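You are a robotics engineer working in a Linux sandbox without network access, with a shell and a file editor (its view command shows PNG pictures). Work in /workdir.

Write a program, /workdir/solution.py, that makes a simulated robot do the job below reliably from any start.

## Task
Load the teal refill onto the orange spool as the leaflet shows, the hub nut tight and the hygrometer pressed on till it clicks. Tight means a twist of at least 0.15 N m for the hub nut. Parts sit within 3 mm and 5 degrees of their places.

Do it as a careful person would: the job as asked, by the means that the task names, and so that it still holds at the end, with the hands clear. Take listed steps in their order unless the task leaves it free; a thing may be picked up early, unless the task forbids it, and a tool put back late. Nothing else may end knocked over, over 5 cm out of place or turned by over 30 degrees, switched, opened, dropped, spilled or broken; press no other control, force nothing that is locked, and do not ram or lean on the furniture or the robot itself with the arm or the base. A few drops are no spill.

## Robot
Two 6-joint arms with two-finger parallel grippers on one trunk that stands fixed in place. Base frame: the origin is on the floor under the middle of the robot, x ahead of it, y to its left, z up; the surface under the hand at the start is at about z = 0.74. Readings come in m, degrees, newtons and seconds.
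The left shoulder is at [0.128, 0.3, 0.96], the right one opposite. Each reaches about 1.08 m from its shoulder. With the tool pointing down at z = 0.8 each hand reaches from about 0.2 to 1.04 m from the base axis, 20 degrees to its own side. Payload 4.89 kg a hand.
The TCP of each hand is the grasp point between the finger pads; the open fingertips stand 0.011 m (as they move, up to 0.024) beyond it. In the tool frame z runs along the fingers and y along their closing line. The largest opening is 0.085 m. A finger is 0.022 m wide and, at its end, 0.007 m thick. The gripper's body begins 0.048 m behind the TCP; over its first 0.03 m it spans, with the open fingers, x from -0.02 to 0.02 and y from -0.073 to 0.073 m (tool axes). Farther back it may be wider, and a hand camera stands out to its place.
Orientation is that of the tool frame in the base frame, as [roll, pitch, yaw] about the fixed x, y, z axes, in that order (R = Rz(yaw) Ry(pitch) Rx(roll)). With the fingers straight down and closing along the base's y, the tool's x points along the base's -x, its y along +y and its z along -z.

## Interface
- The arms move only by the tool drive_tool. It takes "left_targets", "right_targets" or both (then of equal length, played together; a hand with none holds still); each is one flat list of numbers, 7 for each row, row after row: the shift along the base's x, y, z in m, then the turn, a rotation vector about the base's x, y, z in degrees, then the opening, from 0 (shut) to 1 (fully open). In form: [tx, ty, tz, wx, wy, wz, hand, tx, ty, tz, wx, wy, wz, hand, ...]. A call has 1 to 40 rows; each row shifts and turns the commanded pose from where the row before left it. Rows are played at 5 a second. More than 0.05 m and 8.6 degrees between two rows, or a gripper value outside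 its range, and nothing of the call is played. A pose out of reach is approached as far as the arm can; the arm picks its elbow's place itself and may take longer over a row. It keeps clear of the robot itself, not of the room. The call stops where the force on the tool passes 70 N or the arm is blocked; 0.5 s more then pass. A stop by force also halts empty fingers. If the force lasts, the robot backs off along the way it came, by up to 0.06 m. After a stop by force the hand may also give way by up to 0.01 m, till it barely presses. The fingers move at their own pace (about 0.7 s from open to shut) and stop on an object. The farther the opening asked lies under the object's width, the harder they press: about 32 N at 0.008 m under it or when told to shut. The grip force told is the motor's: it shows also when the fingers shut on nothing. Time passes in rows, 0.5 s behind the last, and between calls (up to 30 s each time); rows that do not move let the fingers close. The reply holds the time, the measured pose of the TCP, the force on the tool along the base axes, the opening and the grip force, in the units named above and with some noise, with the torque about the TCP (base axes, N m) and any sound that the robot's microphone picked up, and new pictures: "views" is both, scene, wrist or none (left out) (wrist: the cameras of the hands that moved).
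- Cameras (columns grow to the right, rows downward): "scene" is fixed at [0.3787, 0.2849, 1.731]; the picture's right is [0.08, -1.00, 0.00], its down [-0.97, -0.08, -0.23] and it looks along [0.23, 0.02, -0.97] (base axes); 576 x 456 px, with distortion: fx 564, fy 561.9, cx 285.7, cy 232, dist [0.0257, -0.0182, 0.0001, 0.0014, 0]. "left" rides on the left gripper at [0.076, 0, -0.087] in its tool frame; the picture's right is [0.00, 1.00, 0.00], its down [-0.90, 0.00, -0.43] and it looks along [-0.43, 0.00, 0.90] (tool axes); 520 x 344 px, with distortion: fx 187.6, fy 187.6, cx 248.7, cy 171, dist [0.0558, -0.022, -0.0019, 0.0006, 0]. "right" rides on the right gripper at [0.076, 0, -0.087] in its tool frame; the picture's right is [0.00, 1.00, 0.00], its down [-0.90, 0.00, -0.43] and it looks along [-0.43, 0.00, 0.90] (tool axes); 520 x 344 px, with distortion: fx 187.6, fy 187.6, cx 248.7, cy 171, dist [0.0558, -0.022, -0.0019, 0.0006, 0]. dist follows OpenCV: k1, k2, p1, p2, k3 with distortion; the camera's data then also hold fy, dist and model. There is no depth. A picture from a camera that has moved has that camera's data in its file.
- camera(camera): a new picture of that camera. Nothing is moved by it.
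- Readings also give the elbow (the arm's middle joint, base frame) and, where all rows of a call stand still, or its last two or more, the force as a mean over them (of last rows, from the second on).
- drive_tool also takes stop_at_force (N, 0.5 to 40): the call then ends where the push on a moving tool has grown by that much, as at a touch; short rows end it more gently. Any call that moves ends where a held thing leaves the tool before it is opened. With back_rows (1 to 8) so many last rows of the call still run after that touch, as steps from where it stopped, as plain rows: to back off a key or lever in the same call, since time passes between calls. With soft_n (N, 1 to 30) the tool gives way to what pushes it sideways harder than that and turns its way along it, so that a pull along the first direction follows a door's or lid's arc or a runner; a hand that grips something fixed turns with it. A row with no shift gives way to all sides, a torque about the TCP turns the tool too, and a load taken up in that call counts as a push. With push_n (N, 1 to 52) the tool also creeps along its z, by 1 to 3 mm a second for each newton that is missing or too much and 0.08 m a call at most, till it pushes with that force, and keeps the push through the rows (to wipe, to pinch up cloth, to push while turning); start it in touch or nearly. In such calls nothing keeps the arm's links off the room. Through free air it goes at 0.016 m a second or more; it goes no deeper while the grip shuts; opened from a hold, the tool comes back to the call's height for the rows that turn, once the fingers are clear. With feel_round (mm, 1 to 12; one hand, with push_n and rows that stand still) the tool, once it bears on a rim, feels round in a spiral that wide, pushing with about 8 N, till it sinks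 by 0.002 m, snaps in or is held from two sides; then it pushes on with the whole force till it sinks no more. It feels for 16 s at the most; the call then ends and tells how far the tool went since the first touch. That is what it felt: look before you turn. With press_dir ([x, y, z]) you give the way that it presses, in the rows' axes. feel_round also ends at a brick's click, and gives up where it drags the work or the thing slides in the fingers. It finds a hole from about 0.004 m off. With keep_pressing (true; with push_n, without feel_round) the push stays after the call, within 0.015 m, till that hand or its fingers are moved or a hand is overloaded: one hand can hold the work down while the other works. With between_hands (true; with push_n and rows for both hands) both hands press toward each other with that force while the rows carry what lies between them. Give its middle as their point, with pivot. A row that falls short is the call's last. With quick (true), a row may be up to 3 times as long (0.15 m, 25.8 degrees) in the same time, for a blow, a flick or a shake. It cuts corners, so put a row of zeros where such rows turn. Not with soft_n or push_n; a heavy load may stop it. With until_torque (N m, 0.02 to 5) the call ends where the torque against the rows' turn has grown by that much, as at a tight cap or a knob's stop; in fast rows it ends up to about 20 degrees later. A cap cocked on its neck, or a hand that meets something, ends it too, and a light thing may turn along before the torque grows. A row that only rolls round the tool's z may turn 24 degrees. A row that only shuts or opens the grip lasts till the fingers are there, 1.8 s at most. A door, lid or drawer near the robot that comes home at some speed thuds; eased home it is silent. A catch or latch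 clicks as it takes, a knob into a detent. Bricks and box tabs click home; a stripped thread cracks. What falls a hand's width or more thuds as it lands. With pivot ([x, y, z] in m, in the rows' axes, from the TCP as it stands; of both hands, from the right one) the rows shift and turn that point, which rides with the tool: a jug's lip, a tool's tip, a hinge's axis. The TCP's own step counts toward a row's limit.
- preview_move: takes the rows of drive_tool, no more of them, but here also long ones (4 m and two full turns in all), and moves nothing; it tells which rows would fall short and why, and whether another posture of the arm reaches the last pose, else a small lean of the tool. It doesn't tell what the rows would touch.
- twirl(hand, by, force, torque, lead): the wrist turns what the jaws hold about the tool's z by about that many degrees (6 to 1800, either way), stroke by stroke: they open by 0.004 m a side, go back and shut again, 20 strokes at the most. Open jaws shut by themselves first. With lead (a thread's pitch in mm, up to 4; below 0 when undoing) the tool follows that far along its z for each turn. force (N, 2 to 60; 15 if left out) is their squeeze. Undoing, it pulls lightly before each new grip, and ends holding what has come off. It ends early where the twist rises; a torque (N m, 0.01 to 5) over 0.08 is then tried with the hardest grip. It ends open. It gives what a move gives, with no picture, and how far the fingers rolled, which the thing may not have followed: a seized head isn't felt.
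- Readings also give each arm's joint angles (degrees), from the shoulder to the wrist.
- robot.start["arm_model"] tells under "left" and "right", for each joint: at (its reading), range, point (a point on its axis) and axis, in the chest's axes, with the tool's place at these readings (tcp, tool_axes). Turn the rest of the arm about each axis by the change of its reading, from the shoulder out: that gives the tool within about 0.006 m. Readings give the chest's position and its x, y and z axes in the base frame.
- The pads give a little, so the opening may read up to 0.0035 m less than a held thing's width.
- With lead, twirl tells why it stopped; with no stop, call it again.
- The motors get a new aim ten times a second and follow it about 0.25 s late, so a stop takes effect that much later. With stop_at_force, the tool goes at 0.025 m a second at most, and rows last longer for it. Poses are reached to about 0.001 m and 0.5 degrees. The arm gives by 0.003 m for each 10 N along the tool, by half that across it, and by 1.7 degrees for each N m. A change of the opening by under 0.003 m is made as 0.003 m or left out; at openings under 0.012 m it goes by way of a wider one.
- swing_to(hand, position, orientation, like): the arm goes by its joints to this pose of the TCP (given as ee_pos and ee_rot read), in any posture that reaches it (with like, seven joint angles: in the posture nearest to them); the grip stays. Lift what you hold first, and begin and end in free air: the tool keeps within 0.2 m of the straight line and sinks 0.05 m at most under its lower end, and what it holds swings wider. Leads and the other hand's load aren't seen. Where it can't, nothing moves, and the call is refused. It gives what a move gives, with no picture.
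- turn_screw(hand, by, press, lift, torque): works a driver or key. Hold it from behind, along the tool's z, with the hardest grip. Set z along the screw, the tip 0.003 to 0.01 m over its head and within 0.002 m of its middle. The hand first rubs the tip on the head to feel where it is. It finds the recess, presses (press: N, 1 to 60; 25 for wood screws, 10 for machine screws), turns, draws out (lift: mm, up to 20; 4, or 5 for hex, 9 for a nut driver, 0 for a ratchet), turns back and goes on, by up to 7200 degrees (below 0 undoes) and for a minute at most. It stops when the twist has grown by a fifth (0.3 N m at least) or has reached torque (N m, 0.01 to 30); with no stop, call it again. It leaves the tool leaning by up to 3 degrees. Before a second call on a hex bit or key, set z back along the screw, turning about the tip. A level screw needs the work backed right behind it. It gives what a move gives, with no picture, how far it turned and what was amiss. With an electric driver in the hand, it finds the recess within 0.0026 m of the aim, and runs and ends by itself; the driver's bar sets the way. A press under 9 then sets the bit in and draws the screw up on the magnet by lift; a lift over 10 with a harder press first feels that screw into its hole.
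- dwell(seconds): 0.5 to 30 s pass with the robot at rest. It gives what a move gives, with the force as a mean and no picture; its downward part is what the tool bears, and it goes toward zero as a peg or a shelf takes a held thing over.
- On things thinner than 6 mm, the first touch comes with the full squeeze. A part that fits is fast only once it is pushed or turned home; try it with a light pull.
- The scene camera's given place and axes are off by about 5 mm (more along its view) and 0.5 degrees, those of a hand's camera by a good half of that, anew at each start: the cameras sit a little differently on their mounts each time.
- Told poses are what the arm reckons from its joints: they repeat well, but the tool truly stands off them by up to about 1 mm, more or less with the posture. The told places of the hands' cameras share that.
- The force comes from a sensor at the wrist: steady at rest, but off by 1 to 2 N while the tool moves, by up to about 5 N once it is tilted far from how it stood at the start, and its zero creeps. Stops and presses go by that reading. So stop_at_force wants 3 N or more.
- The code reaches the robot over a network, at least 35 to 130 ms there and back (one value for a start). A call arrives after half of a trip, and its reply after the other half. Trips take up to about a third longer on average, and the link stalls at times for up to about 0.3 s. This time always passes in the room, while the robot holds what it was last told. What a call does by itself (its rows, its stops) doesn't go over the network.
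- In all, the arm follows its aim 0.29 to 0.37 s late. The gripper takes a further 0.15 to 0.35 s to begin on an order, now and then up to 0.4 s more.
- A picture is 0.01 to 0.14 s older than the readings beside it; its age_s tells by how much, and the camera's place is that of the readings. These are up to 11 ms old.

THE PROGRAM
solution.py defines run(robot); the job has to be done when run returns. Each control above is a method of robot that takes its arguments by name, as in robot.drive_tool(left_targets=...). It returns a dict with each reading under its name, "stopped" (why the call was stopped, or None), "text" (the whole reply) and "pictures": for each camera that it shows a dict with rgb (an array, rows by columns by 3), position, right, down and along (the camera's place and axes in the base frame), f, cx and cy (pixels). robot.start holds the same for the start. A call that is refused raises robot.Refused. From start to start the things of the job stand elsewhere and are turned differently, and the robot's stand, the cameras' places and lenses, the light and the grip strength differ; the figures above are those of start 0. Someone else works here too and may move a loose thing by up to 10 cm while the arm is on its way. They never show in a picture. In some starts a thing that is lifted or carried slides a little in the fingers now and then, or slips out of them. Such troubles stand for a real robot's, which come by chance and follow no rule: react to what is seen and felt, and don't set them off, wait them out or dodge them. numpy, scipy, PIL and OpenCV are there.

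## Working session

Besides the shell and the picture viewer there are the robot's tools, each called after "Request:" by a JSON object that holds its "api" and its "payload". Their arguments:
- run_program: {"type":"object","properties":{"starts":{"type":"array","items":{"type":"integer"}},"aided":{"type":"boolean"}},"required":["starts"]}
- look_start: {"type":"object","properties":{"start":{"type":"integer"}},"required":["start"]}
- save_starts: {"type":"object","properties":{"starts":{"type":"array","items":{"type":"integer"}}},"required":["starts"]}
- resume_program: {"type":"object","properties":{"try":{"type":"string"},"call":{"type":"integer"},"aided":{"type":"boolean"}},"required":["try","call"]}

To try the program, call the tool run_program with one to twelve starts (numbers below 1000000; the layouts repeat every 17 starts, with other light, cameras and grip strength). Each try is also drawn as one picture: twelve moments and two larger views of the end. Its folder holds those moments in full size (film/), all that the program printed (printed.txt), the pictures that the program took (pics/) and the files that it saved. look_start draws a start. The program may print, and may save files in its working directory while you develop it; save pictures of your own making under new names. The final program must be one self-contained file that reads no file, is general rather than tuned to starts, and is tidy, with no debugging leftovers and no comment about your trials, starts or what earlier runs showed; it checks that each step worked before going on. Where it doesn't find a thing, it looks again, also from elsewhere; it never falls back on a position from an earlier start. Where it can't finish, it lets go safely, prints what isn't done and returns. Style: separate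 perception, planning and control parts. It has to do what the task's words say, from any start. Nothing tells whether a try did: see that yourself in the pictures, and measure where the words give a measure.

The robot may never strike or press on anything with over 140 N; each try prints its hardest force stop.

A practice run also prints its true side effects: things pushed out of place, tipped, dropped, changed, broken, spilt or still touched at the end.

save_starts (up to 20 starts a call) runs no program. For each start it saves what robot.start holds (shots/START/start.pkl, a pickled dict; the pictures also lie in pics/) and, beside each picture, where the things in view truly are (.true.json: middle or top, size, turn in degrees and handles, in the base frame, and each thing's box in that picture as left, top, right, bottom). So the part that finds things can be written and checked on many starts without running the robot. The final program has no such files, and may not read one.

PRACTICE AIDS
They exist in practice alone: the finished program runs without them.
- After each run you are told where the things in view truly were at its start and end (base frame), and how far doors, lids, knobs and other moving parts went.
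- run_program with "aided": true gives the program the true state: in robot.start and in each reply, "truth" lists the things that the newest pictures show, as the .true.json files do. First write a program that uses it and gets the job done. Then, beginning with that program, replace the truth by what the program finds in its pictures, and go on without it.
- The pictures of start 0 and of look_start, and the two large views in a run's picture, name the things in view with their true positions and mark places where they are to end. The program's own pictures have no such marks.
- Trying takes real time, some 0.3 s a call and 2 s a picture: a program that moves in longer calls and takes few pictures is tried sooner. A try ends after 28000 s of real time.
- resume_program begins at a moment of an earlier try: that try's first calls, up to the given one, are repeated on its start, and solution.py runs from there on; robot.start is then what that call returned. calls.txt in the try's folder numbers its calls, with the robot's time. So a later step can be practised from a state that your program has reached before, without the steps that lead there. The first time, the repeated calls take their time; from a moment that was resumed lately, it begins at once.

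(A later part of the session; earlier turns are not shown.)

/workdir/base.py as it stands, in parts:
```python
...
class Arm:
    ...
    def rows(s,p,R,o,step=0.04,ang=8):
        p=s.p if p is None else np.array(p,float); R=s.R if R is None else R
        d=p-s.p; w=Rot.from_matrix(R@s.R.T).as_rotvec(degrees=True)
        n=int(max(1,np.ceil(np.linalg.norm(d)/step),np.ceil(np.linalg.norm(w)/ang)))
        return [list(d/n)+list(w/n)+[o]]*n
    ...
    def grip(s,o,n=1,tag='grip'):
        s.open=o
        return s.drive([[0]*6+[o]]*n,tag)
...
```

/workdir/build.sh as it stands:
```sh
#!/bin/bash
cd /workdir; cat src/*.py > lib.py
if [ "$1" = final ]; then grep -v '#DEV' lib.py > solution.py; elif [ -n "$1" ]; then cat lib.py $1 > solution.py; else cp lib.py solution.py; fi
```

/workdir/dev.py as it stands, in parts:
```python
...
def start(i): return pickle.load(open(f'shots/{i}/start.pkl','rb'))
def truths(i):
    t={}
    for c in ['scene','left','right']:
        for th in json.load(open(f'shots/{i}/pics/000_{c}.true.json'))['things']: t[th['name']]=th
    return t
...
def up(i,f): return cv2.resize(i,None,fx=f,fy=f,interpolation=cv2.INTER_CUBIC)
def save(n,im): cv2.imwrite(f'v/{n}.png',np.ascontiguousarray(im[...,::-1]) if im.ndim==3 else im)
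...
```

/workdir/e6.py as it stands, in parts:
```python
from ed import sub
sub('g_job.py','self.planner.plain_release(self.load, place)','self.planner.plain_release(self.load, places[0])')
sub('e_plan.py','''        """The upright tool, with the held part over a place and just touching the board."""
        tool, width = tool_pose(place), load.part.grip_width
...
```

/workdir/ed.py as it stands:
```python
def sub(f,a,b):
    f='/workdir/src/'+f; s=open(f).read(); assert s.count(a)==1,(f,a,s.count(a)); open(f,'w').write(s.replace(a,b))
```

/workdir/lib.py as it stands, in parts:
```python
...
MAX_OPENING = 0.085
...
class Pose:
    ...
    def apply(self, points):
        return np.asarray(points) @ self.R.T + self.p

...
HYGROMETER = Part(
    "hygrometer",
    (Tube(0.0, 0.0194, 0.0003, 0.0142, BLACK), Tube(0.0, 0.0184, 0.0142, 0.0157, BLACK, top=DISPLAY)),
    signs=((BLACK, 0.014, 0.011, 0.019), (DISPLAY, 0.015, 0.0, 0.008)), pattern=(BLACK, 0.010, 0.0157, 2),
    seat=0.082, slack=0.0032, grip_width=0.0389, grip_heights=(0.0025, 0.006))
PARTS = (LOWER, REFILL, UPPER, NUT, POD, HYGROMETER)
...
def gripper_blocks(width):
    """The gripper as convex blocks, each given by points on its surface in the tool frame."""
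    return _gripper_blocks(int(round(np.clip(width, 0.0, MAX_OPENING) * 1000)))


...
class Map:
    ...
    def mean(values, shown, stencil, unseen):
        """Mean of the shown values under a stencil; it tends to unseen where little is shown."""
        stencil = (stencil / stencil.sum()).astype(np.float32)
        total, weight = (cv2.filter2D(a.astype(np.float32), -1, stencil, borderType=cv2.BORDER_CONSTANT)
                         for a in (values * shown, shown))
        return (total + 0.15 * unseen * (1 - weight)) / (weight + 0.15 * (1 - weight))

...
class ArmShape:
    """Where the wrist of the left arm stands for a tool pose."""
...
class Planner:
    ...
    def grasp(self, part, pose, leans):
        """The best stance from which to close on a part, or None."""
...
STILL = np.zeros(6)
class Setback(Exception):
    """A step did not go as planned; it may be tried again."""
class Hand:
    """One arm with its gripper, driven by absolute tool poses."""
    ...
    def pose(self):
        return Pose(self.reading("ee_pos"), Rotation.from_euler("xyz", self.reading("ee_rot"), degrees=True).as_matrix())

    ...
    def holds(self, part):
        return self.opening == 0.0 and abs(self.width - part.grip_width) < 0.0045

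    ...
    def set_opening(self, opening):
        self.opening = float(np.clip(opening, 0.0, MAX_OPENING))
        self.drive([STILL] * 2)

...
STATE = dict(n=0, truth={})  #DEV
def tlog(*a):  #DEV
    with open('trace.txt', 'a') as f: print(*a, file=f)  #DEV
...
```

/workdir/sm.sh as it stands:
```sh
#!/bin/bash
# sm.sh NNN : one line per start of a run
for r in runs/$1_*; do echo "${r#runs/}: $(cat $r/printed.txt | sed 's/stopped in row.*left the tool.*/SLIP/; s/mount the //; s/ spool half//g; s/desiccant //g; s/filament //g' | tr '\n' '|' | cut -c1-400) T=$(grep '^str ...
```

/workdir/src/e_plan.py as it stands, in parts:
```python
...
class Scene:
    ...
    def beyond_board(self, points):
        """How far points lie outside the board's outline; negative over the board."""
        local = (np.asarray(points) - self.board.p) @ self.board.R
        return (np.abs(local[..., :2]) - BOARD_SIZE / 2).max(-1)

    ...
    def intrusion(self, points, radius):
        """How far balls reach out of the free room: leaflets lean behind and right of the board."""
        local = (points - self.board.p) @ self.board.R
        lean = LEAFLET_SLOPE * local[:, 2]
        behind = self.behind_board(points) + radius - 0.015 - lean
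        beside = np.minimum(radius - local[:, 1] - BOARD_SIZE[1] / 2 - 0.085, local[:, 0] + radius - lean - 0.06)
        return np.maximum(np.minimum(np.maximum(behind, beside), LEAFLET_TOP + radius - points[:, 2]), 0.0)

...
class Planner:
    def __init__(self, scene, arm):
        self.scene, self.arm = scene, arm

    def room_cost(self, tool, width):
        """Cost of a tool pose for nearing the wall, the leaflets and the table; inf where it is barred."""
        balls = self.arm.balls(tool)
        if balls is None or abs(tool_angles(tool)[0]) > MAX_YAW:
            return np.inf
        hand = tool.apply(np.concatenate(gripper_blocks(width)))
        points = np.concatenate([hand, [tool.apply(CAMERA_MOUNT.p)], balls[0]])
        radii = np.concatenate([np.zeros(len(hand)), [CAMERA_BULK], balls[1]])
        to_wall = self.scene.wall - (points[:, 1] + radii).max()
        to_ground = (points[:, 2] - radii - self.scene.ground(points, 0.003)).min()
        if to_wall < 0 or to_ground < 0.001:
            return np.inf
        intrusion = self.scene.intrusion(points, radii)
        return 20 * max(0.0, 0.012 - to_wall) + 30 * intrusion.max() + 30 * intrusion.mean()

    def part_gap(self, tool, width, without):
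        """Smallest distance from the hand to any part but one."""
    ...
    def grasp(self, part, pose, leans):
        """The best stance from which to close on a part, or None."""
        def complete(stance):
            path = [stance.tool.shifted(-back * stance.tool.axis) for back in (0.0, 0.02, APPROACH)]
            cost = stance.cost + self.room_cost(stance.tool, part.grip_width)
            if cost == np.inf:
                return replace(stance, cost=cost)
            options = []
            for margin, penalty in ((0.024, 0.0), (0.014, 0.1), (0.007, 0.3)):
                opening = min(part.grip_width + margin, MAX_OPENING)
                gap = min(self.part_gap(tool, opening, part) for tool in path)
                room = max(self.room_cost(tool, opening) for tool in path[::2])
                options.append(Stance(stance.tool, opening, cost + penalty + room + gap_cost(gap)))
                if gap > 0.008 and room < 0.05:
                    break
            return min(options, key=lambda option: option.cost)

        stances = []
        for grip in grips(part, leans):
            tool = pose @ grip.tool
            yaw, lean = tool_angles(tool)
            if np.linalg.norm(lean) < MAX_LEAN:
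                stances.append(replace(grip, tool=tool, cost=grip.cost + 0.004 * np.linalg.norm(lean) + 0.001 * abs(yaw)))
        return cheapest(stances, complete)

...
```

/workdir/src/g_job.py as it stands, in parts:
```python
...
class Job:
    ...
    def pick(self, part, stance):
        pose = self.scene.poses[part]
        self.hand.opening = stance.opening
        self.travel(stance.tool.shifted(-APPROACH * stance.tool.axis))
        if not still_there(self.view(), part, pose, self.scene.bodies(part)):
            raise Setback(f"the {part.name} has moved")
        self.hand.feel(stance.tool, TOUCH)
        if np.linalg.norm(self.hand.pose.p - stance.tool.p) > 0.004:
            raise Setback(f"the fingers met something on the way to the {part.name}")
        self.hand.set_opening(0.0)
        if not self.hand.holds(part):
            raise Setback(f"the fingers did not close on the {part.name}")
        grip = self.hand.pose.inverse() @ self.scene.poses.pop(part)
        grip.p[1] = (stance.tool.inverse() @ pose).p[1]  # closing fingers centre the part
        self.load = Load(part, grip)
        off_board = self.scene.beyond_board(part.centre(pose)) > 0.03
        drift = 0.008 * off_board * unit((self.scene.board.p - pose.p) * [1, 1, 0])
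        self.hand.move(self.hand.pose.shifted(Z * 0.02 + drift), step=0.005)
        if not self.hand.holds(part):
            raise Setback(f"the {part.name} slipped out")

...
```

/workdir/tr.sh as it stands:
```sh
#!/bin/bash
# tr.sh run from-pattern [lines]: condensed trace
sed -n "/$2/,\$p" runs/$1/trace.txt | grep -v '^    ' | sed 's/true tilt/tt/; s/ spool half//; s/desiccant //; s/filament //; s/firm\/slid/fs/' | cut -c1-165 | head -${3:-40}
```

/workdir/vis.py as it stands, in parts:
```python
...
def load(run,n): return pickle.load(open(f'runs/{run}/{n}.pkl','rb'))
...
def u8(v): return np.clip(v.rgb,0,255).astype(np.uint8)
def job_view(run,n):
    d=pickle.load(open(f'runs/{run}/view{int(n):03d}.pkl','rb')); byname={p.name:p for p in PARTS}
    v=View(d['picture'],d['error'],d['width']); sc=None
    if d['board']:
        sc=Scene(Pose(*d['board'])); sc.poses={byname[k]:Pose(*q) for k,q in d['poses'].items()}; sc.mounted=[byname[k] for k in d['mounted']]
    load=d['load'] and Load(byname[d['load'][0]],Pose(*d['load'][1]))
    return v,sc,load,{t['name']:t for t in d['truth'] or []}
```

```bash
cd /workdir; ./sm.sh 019 | cut -c1-220; ./tr.sh 019_start53 calibrate 200 | grep -E "calib|spool|lower " | cut -c1-130| head -14; echo; ./tr.sh 019_start61 calibrate 200 | grep -E "calib|spool " | cut -c1-130 | head -8; echo; sed -n '/locate hygro/,$p' runs/019_start53/trace.txt | cut -c1-150 | head -42
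```

```text
019_start52: The spool is loaded.| T=T0.40 n=5 snap 
019_start53: hygrometer: the fingers met something on the way to the hygrometer|hygrometer: the fingers met something on the way to the hygrometer|The spool is loaded.| T=T0.40 n=5 snap 
019_start55: refill: SLIP|The spool is loaded.| T=T0.40 n=5 snap 
019_start58: refill: SLIP|The spool is loaded.| T=T0.40 n=5 snap 
019_start59: upper: the upper has moved|The spool is loaded.| T=T0.40 n=6 snap 
019_start61: upper: SLIP|The spool is loaded.| T=T0.38 n=5 thud snap 
019_start63: The spool is loaded.| T=T0.40 n=5 snap 
019_start65: The spool is loaded.| T=T0.40 n=5 snap 
019_start66: The spool is loaded.| T=T0.40 n=5 snap 
019_start68: The spool is loaded.| T=T0.40 n=5 snap 
019_start69: The spool is loaded.| T=T0.40 n=5 snap 
019_start70: The spool is loaded.| T=T0.40 n=5 snap 
[8] calibrate [ 0.02  3.45 -1.52 -0.35  0.23  0.12] lower q0.75 n1133 c[0.4586 0.2599 0.7845] tilt 0.0 yaw 2
[10] held lower q0.73 n372 c[0.4927 0.2886 0.8098] tilt 0.3 yaw 2 vs exp [-0.5  0.2  0.5] 0.3 fs 0.73/0.76
[13] calibrate [ 0.26  3.03 -1.59 -0.44  0.16  0.07] lower q0.74 n1136 c[0.4937 0.2889 0.7845] tilt 0.0 yaw 2
[17] spool lower q0.94 n92 c[0.554  0.3259 0.7845] tilt 0.0 yaw 2
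[18] spool lower q0.88 n184 c[0.5535 0.3263 0.7845] tilt 0.0 yaw 2
lower 2.4 
lower 2.4 
[24] spool lower q0.68 n273 c[0.5542 0.3283 0.7845] tilt 0.0 yaw 2
[25] spool lower q0.57 n408 c[0.5541 0.3276 0.7845] tilt 0.0 yaw 1
lower 0.6 
lower 0.6 
[31] spool lower q0.71 n263 c[0.5549 0.3277 0.7845] tilt 0.0 yaw 1
[32] spool lower q0.67 n524 c[0.5548 0.3276 0.7845] tilt 0.0 yaw 1
lower 8.8 

[8] calibrate [-0.56 -4.1  -2.31 -0.32 -0.15 -0.06] lower q0.67 n1132 c[0.557  0.3037 0.7845] tilt 0.0 yaw -3
[12] spool lower q0.96 n102 c[0.635  0.3121 0.7845] tilt 0.0 yaw -1
[13] spool lower q0.89 n199 c[0.6342 0.312  0.7845] tilt 0.0 yaw -1
[24] spool lower q0.55 n269 c[0.6351 0.3129 0.7845] tilt 0.0 yaw -1
[25] spool lower q0.42 n375 c[0.6347 0.3131 0.7845] tilt 0.0 yaw -0
[31] spool lower q0.64 n278 c[0.6342 0.3125 0.7845] tilt 0.0 yaw -0
[32] spool lower q0.64 n535 c[0.6344 0.3124 0.7845] tilt 0.0 yaw -0
[38] spool lower q0.52 n337 c[0.6349 0.3121 0.7845] tilt 0.0 yaw -6

[43] locate hygrometer q0.89 n217 c[0.6877 0.1617 0.7567] tilt 27.4 yaw -84
grasp [0.6865 0.1541 0.7737] y-44 l24 o0.063 c0.18
    385.2 l [0.6842, 0.1354, 0.8147] y-45 l24.1 F [1.6, 0.9, 0.6] T 0.15 w 0.0632 0.0 
    388.5 l [0.6863, 0.1528, 0.7796] y-45 l24.1 F [0.7, 0.8, 0.7] T 0.1 w 0.0632 0.0 {'stop_at_force': 4.0} TOUCH
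    395.5 l [0.6861, 0.1521, 0.9004] y-45 l24.2 F [1.2, 0.4, 0.2] T 0.11 w 0.0632 0.1 {'stop_at_force': 15.0}
    398.9 l [0.7154, 0.1492, 0.8768] y-25 l0.2 F [-0.3, 0.0, -0.6] T 0.03 w 0.085 0.1 
    402.1 l [0.7145, 0.1741, 0.8769] y25 l0.1 F [0.1, -0.2, -0.8] T 0.02 w 0.085 0.1 
[46] locate hygrometer q0.88 n216 c[0.6879 0.1615 0.757 ] tilt 28.0 yaw -84
grasp [0.6868 0.1538 0.7739] y-45 l25 o0.063 c0.18
    408.7 l [0.6842, 0.1358, 0.815] y-44 l24.6 F [0.9, 1.0, -0.4] T 0.1 w 0.0632 0.1 
    412.0 l [0.6864, 0.1512, 0.7798] y-45 l24.7 F [0.4, -0.2, 2.0] T 0.08 w 0.0636 0.0 {'stop_at_force': 4.0} TOUCH
    419.0 l [0.6864, 0.151, 0.9007] y-45 l24.7 F [0.8, 0.9, -0.4] T 0.07 w 0.0632 0.0 {'stop_at_force': 15.0}
    422.2 l [0.7148, 0.1488, 0.8776] y-25 l0.2 F [-0.3, 0.3, 0.4] T 0.03 w 0.085 0.1 
    425.4 l [0.7151, 0.1744, 0.8766] y25 l0.1 F [-0.2, -0.4, -0.4] T 0.03 w 0.085 0.1 
[49] locate hygrometer q0.87 n215 c[0.6878 0.1618 0.7558] tilt 27.0 yaw -83
grasp [0.6869 0.1545 0.773 ] y-54 l23 o0.063 c0.19
    432.0 l [0.6853, 0.1368, 0.8145] y-54 l23.1 F [1.1, 0.3, 0.8] T 0.12 w 0.0632 0.1 
    435.4 l [0.6865, 0.1549, 0.7723] y-54 l23.0 F [1.3, -0.1, 1.5] T 0.13 w 0.0632 0.0 {'stop_at_force': 4.0}
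    437.9 l [0.6866, 0.1548, 0.7727] y-54 l23.0 F [1.3, -0.3, 1.2] T 0.13 w 0.0386 24.7 
    440.1 l [0.6866, 0.1548, 0.7923] y-54 l23.1 F [1.0, 1.1, 0.1] T 0.08 w 0.0386 24.1 
    444.5 l [0.5612, 0.3767, 0.901] y-4 l5.0 F [0.4, -0.1, -0.3] T 0.03 w 0.0386 23.8 
[51] held hygrometer q0.54 n110 c[0.5645 0.3766 0.8829] tilt 0.2 yaw -34 vs exp [0.9 0.1 0.1] 0.0 firm/slid 0.54/0.64
[51] spool lower spool half q0.57 n343 c[0.5603 0.3268 0.7845] tilt 0.0 yaw -4
release [0.5573 0.3269 0.8569] y-4 l5 o0.059 c0.00
    448.1 l [0.557, 0.3272, 0.8709] y-4 l5.3 F [0.6, 1.2, 1.0] T 0.03 w 0.0386 24.7 
[52] held hygrometer q0.62 n93 c[0.5605 0.3272 0.853 ] tilt 0.3 yaw -34 vs exp [0.1 0.1 0. ] 0.0 firm/slid 0.62/0.62
[52] spool lower spool half q0.55 n679 c[0.5598 0.327  0.7845] tilt 0.0 yaw -4
release [0.5566 0.3267 0.8569] y-4 l5 o0.059 c0.00
    450.9 l [0.5562, 0.3266, 0.871] y-4 l5.0 F [0.2, 1.2, 0.5] T 0.03 w 0.0386 24.2 
    453.7 l [0.5572, 0.3274, 0.8583] y-4 l5.0 F [-0.4, 0.7, 2.2] T 0.02 w 0.0386 24.1 {'stop_at_force': 8.0} TOUCH
lower 1.4 
lower 1.4 
    457.4 l [0.5582, 0.3269, 0.8572] y-4 l5.1 F [0.8, 0.8, 2.3] T 0.03 w 0.0386 24.9 {'stop_at_force': 24.0} heard: snap TOUCH
    459.2 l [0.557, 0.3263, 0.8562] y-4 l4.8 F [0.6, 1.0, 0.2] T 0.03 w 0.0589 0.1 
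    461.6 l [0.5563, 0.3264, 0.8868] y-4 l4.8 F [-1.2, 0.9, -0.3] T 0.0 w 0.0589 0.1 {'stop_at_force': 10.0}
    464.4 l [0.5876, 0.3139, 0.9266] y-25 l0.3 F [-0.3, 0.2, -0.4] T 0.01 w 0.085 0.1 
    467.6 l [0.5867, 0.3396, 0.9268] y25 l0.3 F [0.3, -0.1, -0.3] T 0.03 w 0.085 0.1 
[54] seated hygrometer q0.77 n139 c[0.56   0.3264 0.8387] tilt 0.0 yaw -35 vs exp [ 0.2 -0.1 -0.1] 0.0
    471.1 l [0.5033, 0.2833, 1.0504] y-0 l0.2 F [0.5, 0.6, -0.6] T 0.02 w 0.085 0.1 
```

```bash
cd /workdir && cat t18.py; ls runs/019_start65/*.pkl | tail -2; python t18.py 019_start65 $(ls runs/019_start65/*.pkl | tail -2 | sed 's/.*view0*//; s/.pkl//')
```

```text
import pickle,sys,numpy as np
from PIL import Image
ims=[]
for n in sys.argv[2:]:
    d=pickle.load(open(f'runs/{sys.argv[1]}/view{int(n):03d}.pkl','rb'))
    ims.append(np.asarray(d['picture']['rgb'])[...,:3])
rows=[np.hstack(ims[i:i+2]+[np.zeros_like(ims[0])]*(2-len(ims[i:i+2]))) for i in range(0,len(ims),2)]
Image.fromarray(np.vstack(rows).astype(np.uint8)).save('v/x.png')
runs/019_start65/view047.pkl
runs/019_start65/view048.pkl
```

View /workdir/v/x.png

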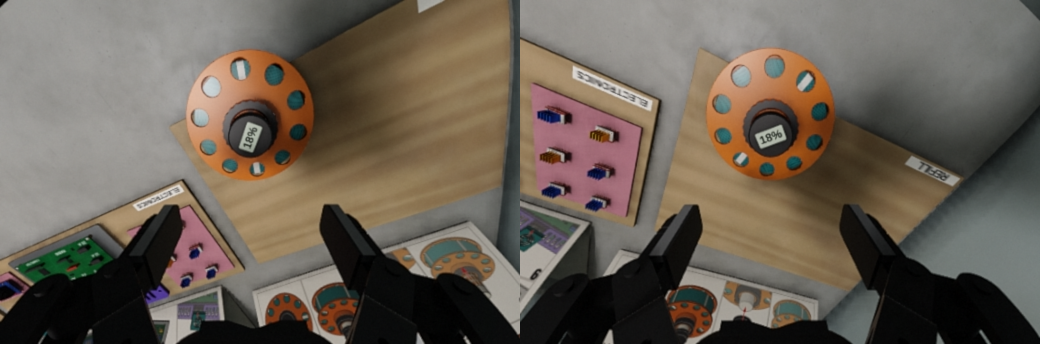

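```bash
cd /workdir && cat > t31.py <<'E'
from vis import *
for i in range(17):
    try: T=truths(i)
    except Exception as e: print(i,e); continue
    e=T.get('electronics board'); b=T.get('spool board')
    if i==0: print(e,b)
    if e and b:
        c=np.array(e['centre']); s=e['size']; bc=np.array(b['centre'])
        print(i,'left edge vs board right edge',round(c[1]+s[0]/2-(bc[1]-.205),3),'x range rel',round(c[0]-s[1]/2-bc[0],3),round(c[0]+s[1]/2-bc[0],3),b['yaw'])
v,sc,ld,T=job_view('019_start53',44)
for pos,yaw in (([0.6863,0.1528,0.7796],-45),([0.6864,0.1512,0.7798],-45)):
    st=Planner(sc,ArmShape(start(2))).grasp(HYGROMETER,sc.poses[HYGROMETER],range(-45,46,5))
    tool=Pose(np.array(pos),st.tool.R)
    for k in (0,3):
        pts=tool.apply(gripper_blocks(0.063)[k]); i=np.argsort(pts[:,2])[:3]; print(np.round(pts[i],4).tolist())
print(sc.board.p,sc.board.yaw)
save('x',up(u8(v),2))
E
python t31.py
```

```text
{'name': 'electronics board', 'centre': [0.618, -0.152, 0.749], 'size': [0.56, 0.23, 0.018], 'yaw': -90.0, 'tilt': 0, 'foot_top_z': [0.74, 0.757], 'box': [13, 88, 325, 198]} None
1 left edge vs board right edge -0.028 x range rel -0.046 0.184 -91.0
2 left edge vs board right edge -0.037 x range rel -0.15 0.08 -90.0
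3 left edge vs board right edge -0.03 x range rel -0.104 0.126 -95.0
6 left edge vs board right edge -0.034 x range rel -0.108 0.122 -85.0
9 left edge vs board right edge -0.032 x range rel -0.132 0.098 -90.0
14 left edge vs board right edge -0.032 x range rel -0.071 0.159 -90.0
15 left edge vs board right edge -0.037 x range rel -0.15 0.08 -90.0
16 left edge vs board right edge -0.037 x range rel -0.15 0.08 -90.0
[[0.7171, 0.1734, 0.7705], [0.7195, 0.1756, 0.7717], [0.7131, 0.177, 0.7718]]
[[0.6687, 0.1284, 0.7474], [0.6711, 0.1306, 0.7486], [0.6648, 0.1319, 0.7487]]
[[0.7172, 0.1718, 0.7707], [0.7196, 0.174, 0.7719], [0.7132, 0.1754, 0.772]]
[[0.6688, 0.1268, 0.7476], [0.6712, 0.129, 0.7488], [0.6649, 0.1303, 0.7489]]
[0.603 0.373 0.749] 0.0
```

View /workdir/v/x.png

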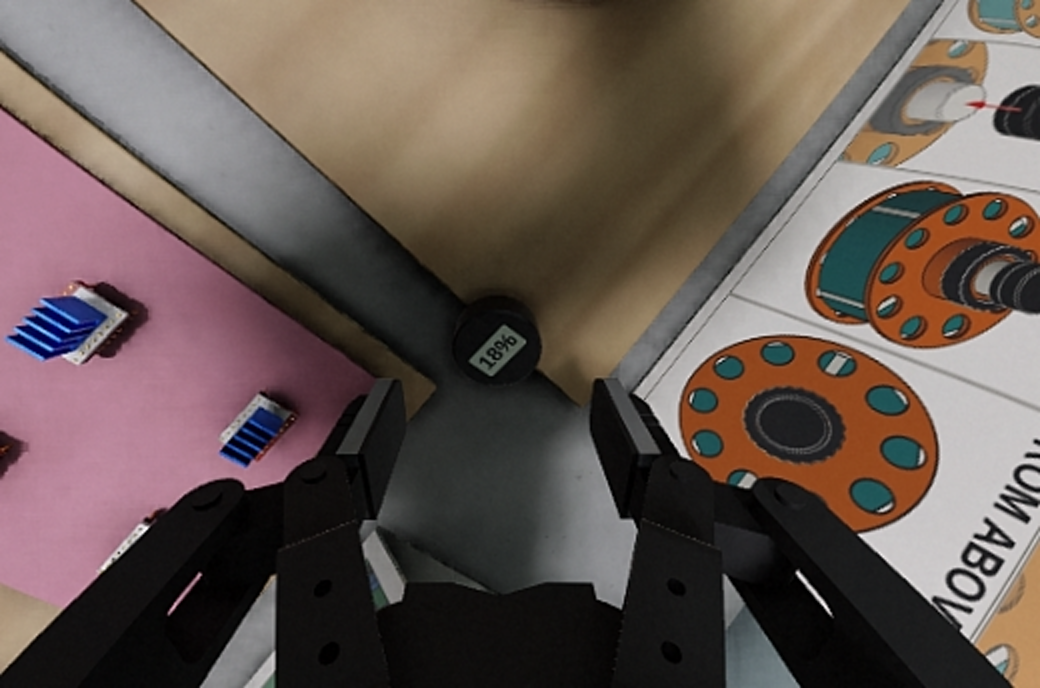

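```bash
cd /workdir && cat > e7.py <<'E'
from ed import sub
sub('e_plan.py','''        intrusion = self.scene.intrusion(points, radii)
        return 20 * max(0.0, 0.012 - to_wall) + 30 * intrusion.max() + 30 * intrusion.mean()
''','''        intrusion = self.scene.intrusion(points, radii)
        dips = self.scene.board.p[2] + 0.002 - points[self.scene.beyond_board(points) > 0.02, 2]  # other boards
        return 20 * max(0.0, 0.012 - to_wall) + 30 * (intrusion.max() + intrusion.mean()) + 40 * dips.max(initial=0.0)
''')
sub('e_plan.py','''        self.scene, self.arm = scene, arm
''','''        self.scene, self.arm = scene, arm
        self.failed = []  # tool poses in which a grasp did not work
''')
sub('e_plan.py','''                stances.append(replace(grip, tool=tool, cost=grip.cost + 0.004 * np.linalg.norm(lean) + 0.001 * abs(yaw)))
''','''                repeats = sum(np.linalg.norm(old.p - tool.p) < 0.02 and abs(old.R[:, 1] @ tool.R[:, 1]) > 0.9
                              for old in self.failed)
                cost = grip.cost + 0.004 * np.linalg.norm(lean) + 0.001 * abs(yaw) + 0.3 * repeats
                stances.append(replace(grip, tool=tool, cost=cost))
''')
sub('g_job.py','''        if np.linalg.norm(self.hand.pose.p - stance.tool.p) > 0.004:
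            raise Setback(f"the fingers met something on the way to the {part.name}")
        self.hand.set_opening(0.0)
        if not self.hand.holds(part):
            raise Setback(f"the fingers did not close on the {part.name}")
''','''        if np.linalg.norm(self.hand.pose.p - stance.tool.p) < 0.004:
            self.hand.set_opening(0.0)
        if not self.hand.holds(part):
            self.planner.failed.append(stance.tool)
            raise Setback(f"the fingers did not get round the {part.name}")
''')
E
python e7.py && cat > inject.py <<'E'


def run(robot, _run=run):
    rng = np.random.default_rng(int(abs(robot.start["pictures"]["scene"]["position"][0]) * 1e6) + SEED)
    left = {part: int(rng.integers(6, SPAN[part.name])) for part in PARTS[1:] if part.name in SPAN}
    drive = Hand.drive

    def dropping(self, rows, **options):
        job = STATE['job']; rows = list(rows)
        part = job.load.part if job.load else None
        if part not in left or 'push_n' in options or self.opening != 0.0:
            return drive(self, rows, **options)
        moving = [i for i, r in enumerate(rows) if np.any(r)]
        if left[part] >= len(moving):
            left[part] -= len(moving)
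            return drive(self, rows, **options)
        k = moving[left.pop(part)]
        flat = [v for i, r in enumerate(rows[:k + 4] + [STILL] * 2) for v in (*map(float, r), 0.0 if i < k else (part.grip_width + 0.008) / MAX_OPENING)]
        self.reply = robot.drive_tool(left_targets=flat[:280], **options)
        self.opening = part.grip_width + 0.008; drive(self, [STILL] * 3)
        self.opening = 0.0; drive(self, [STILL] * 2)
        r = robot.camera(camera='scene'); r2 = robot.camera(camera='left')
        t = [t for t in (r.get('truth') or []) + (r2.get('truth') or []) if t['name'] == part.name]
        print('DROP', part.name, np.round(self.pose.p, 3), t and (t[0]['centre'], t[0]['tilt']))
        tlog('DROP', part.name)
        raise Setback('injected')
    Hand.drive = dropping
    _run(robot)


SEED = 0
SPAN = {"filament refill": 34, "upper spool half": 40, "hub nut": 40, "desiccant pod": 40, "hygrometer": 40}
E
./build.sh inject.py; python t17.py 2>&1 | tail -12
```

```text
(no output)
```

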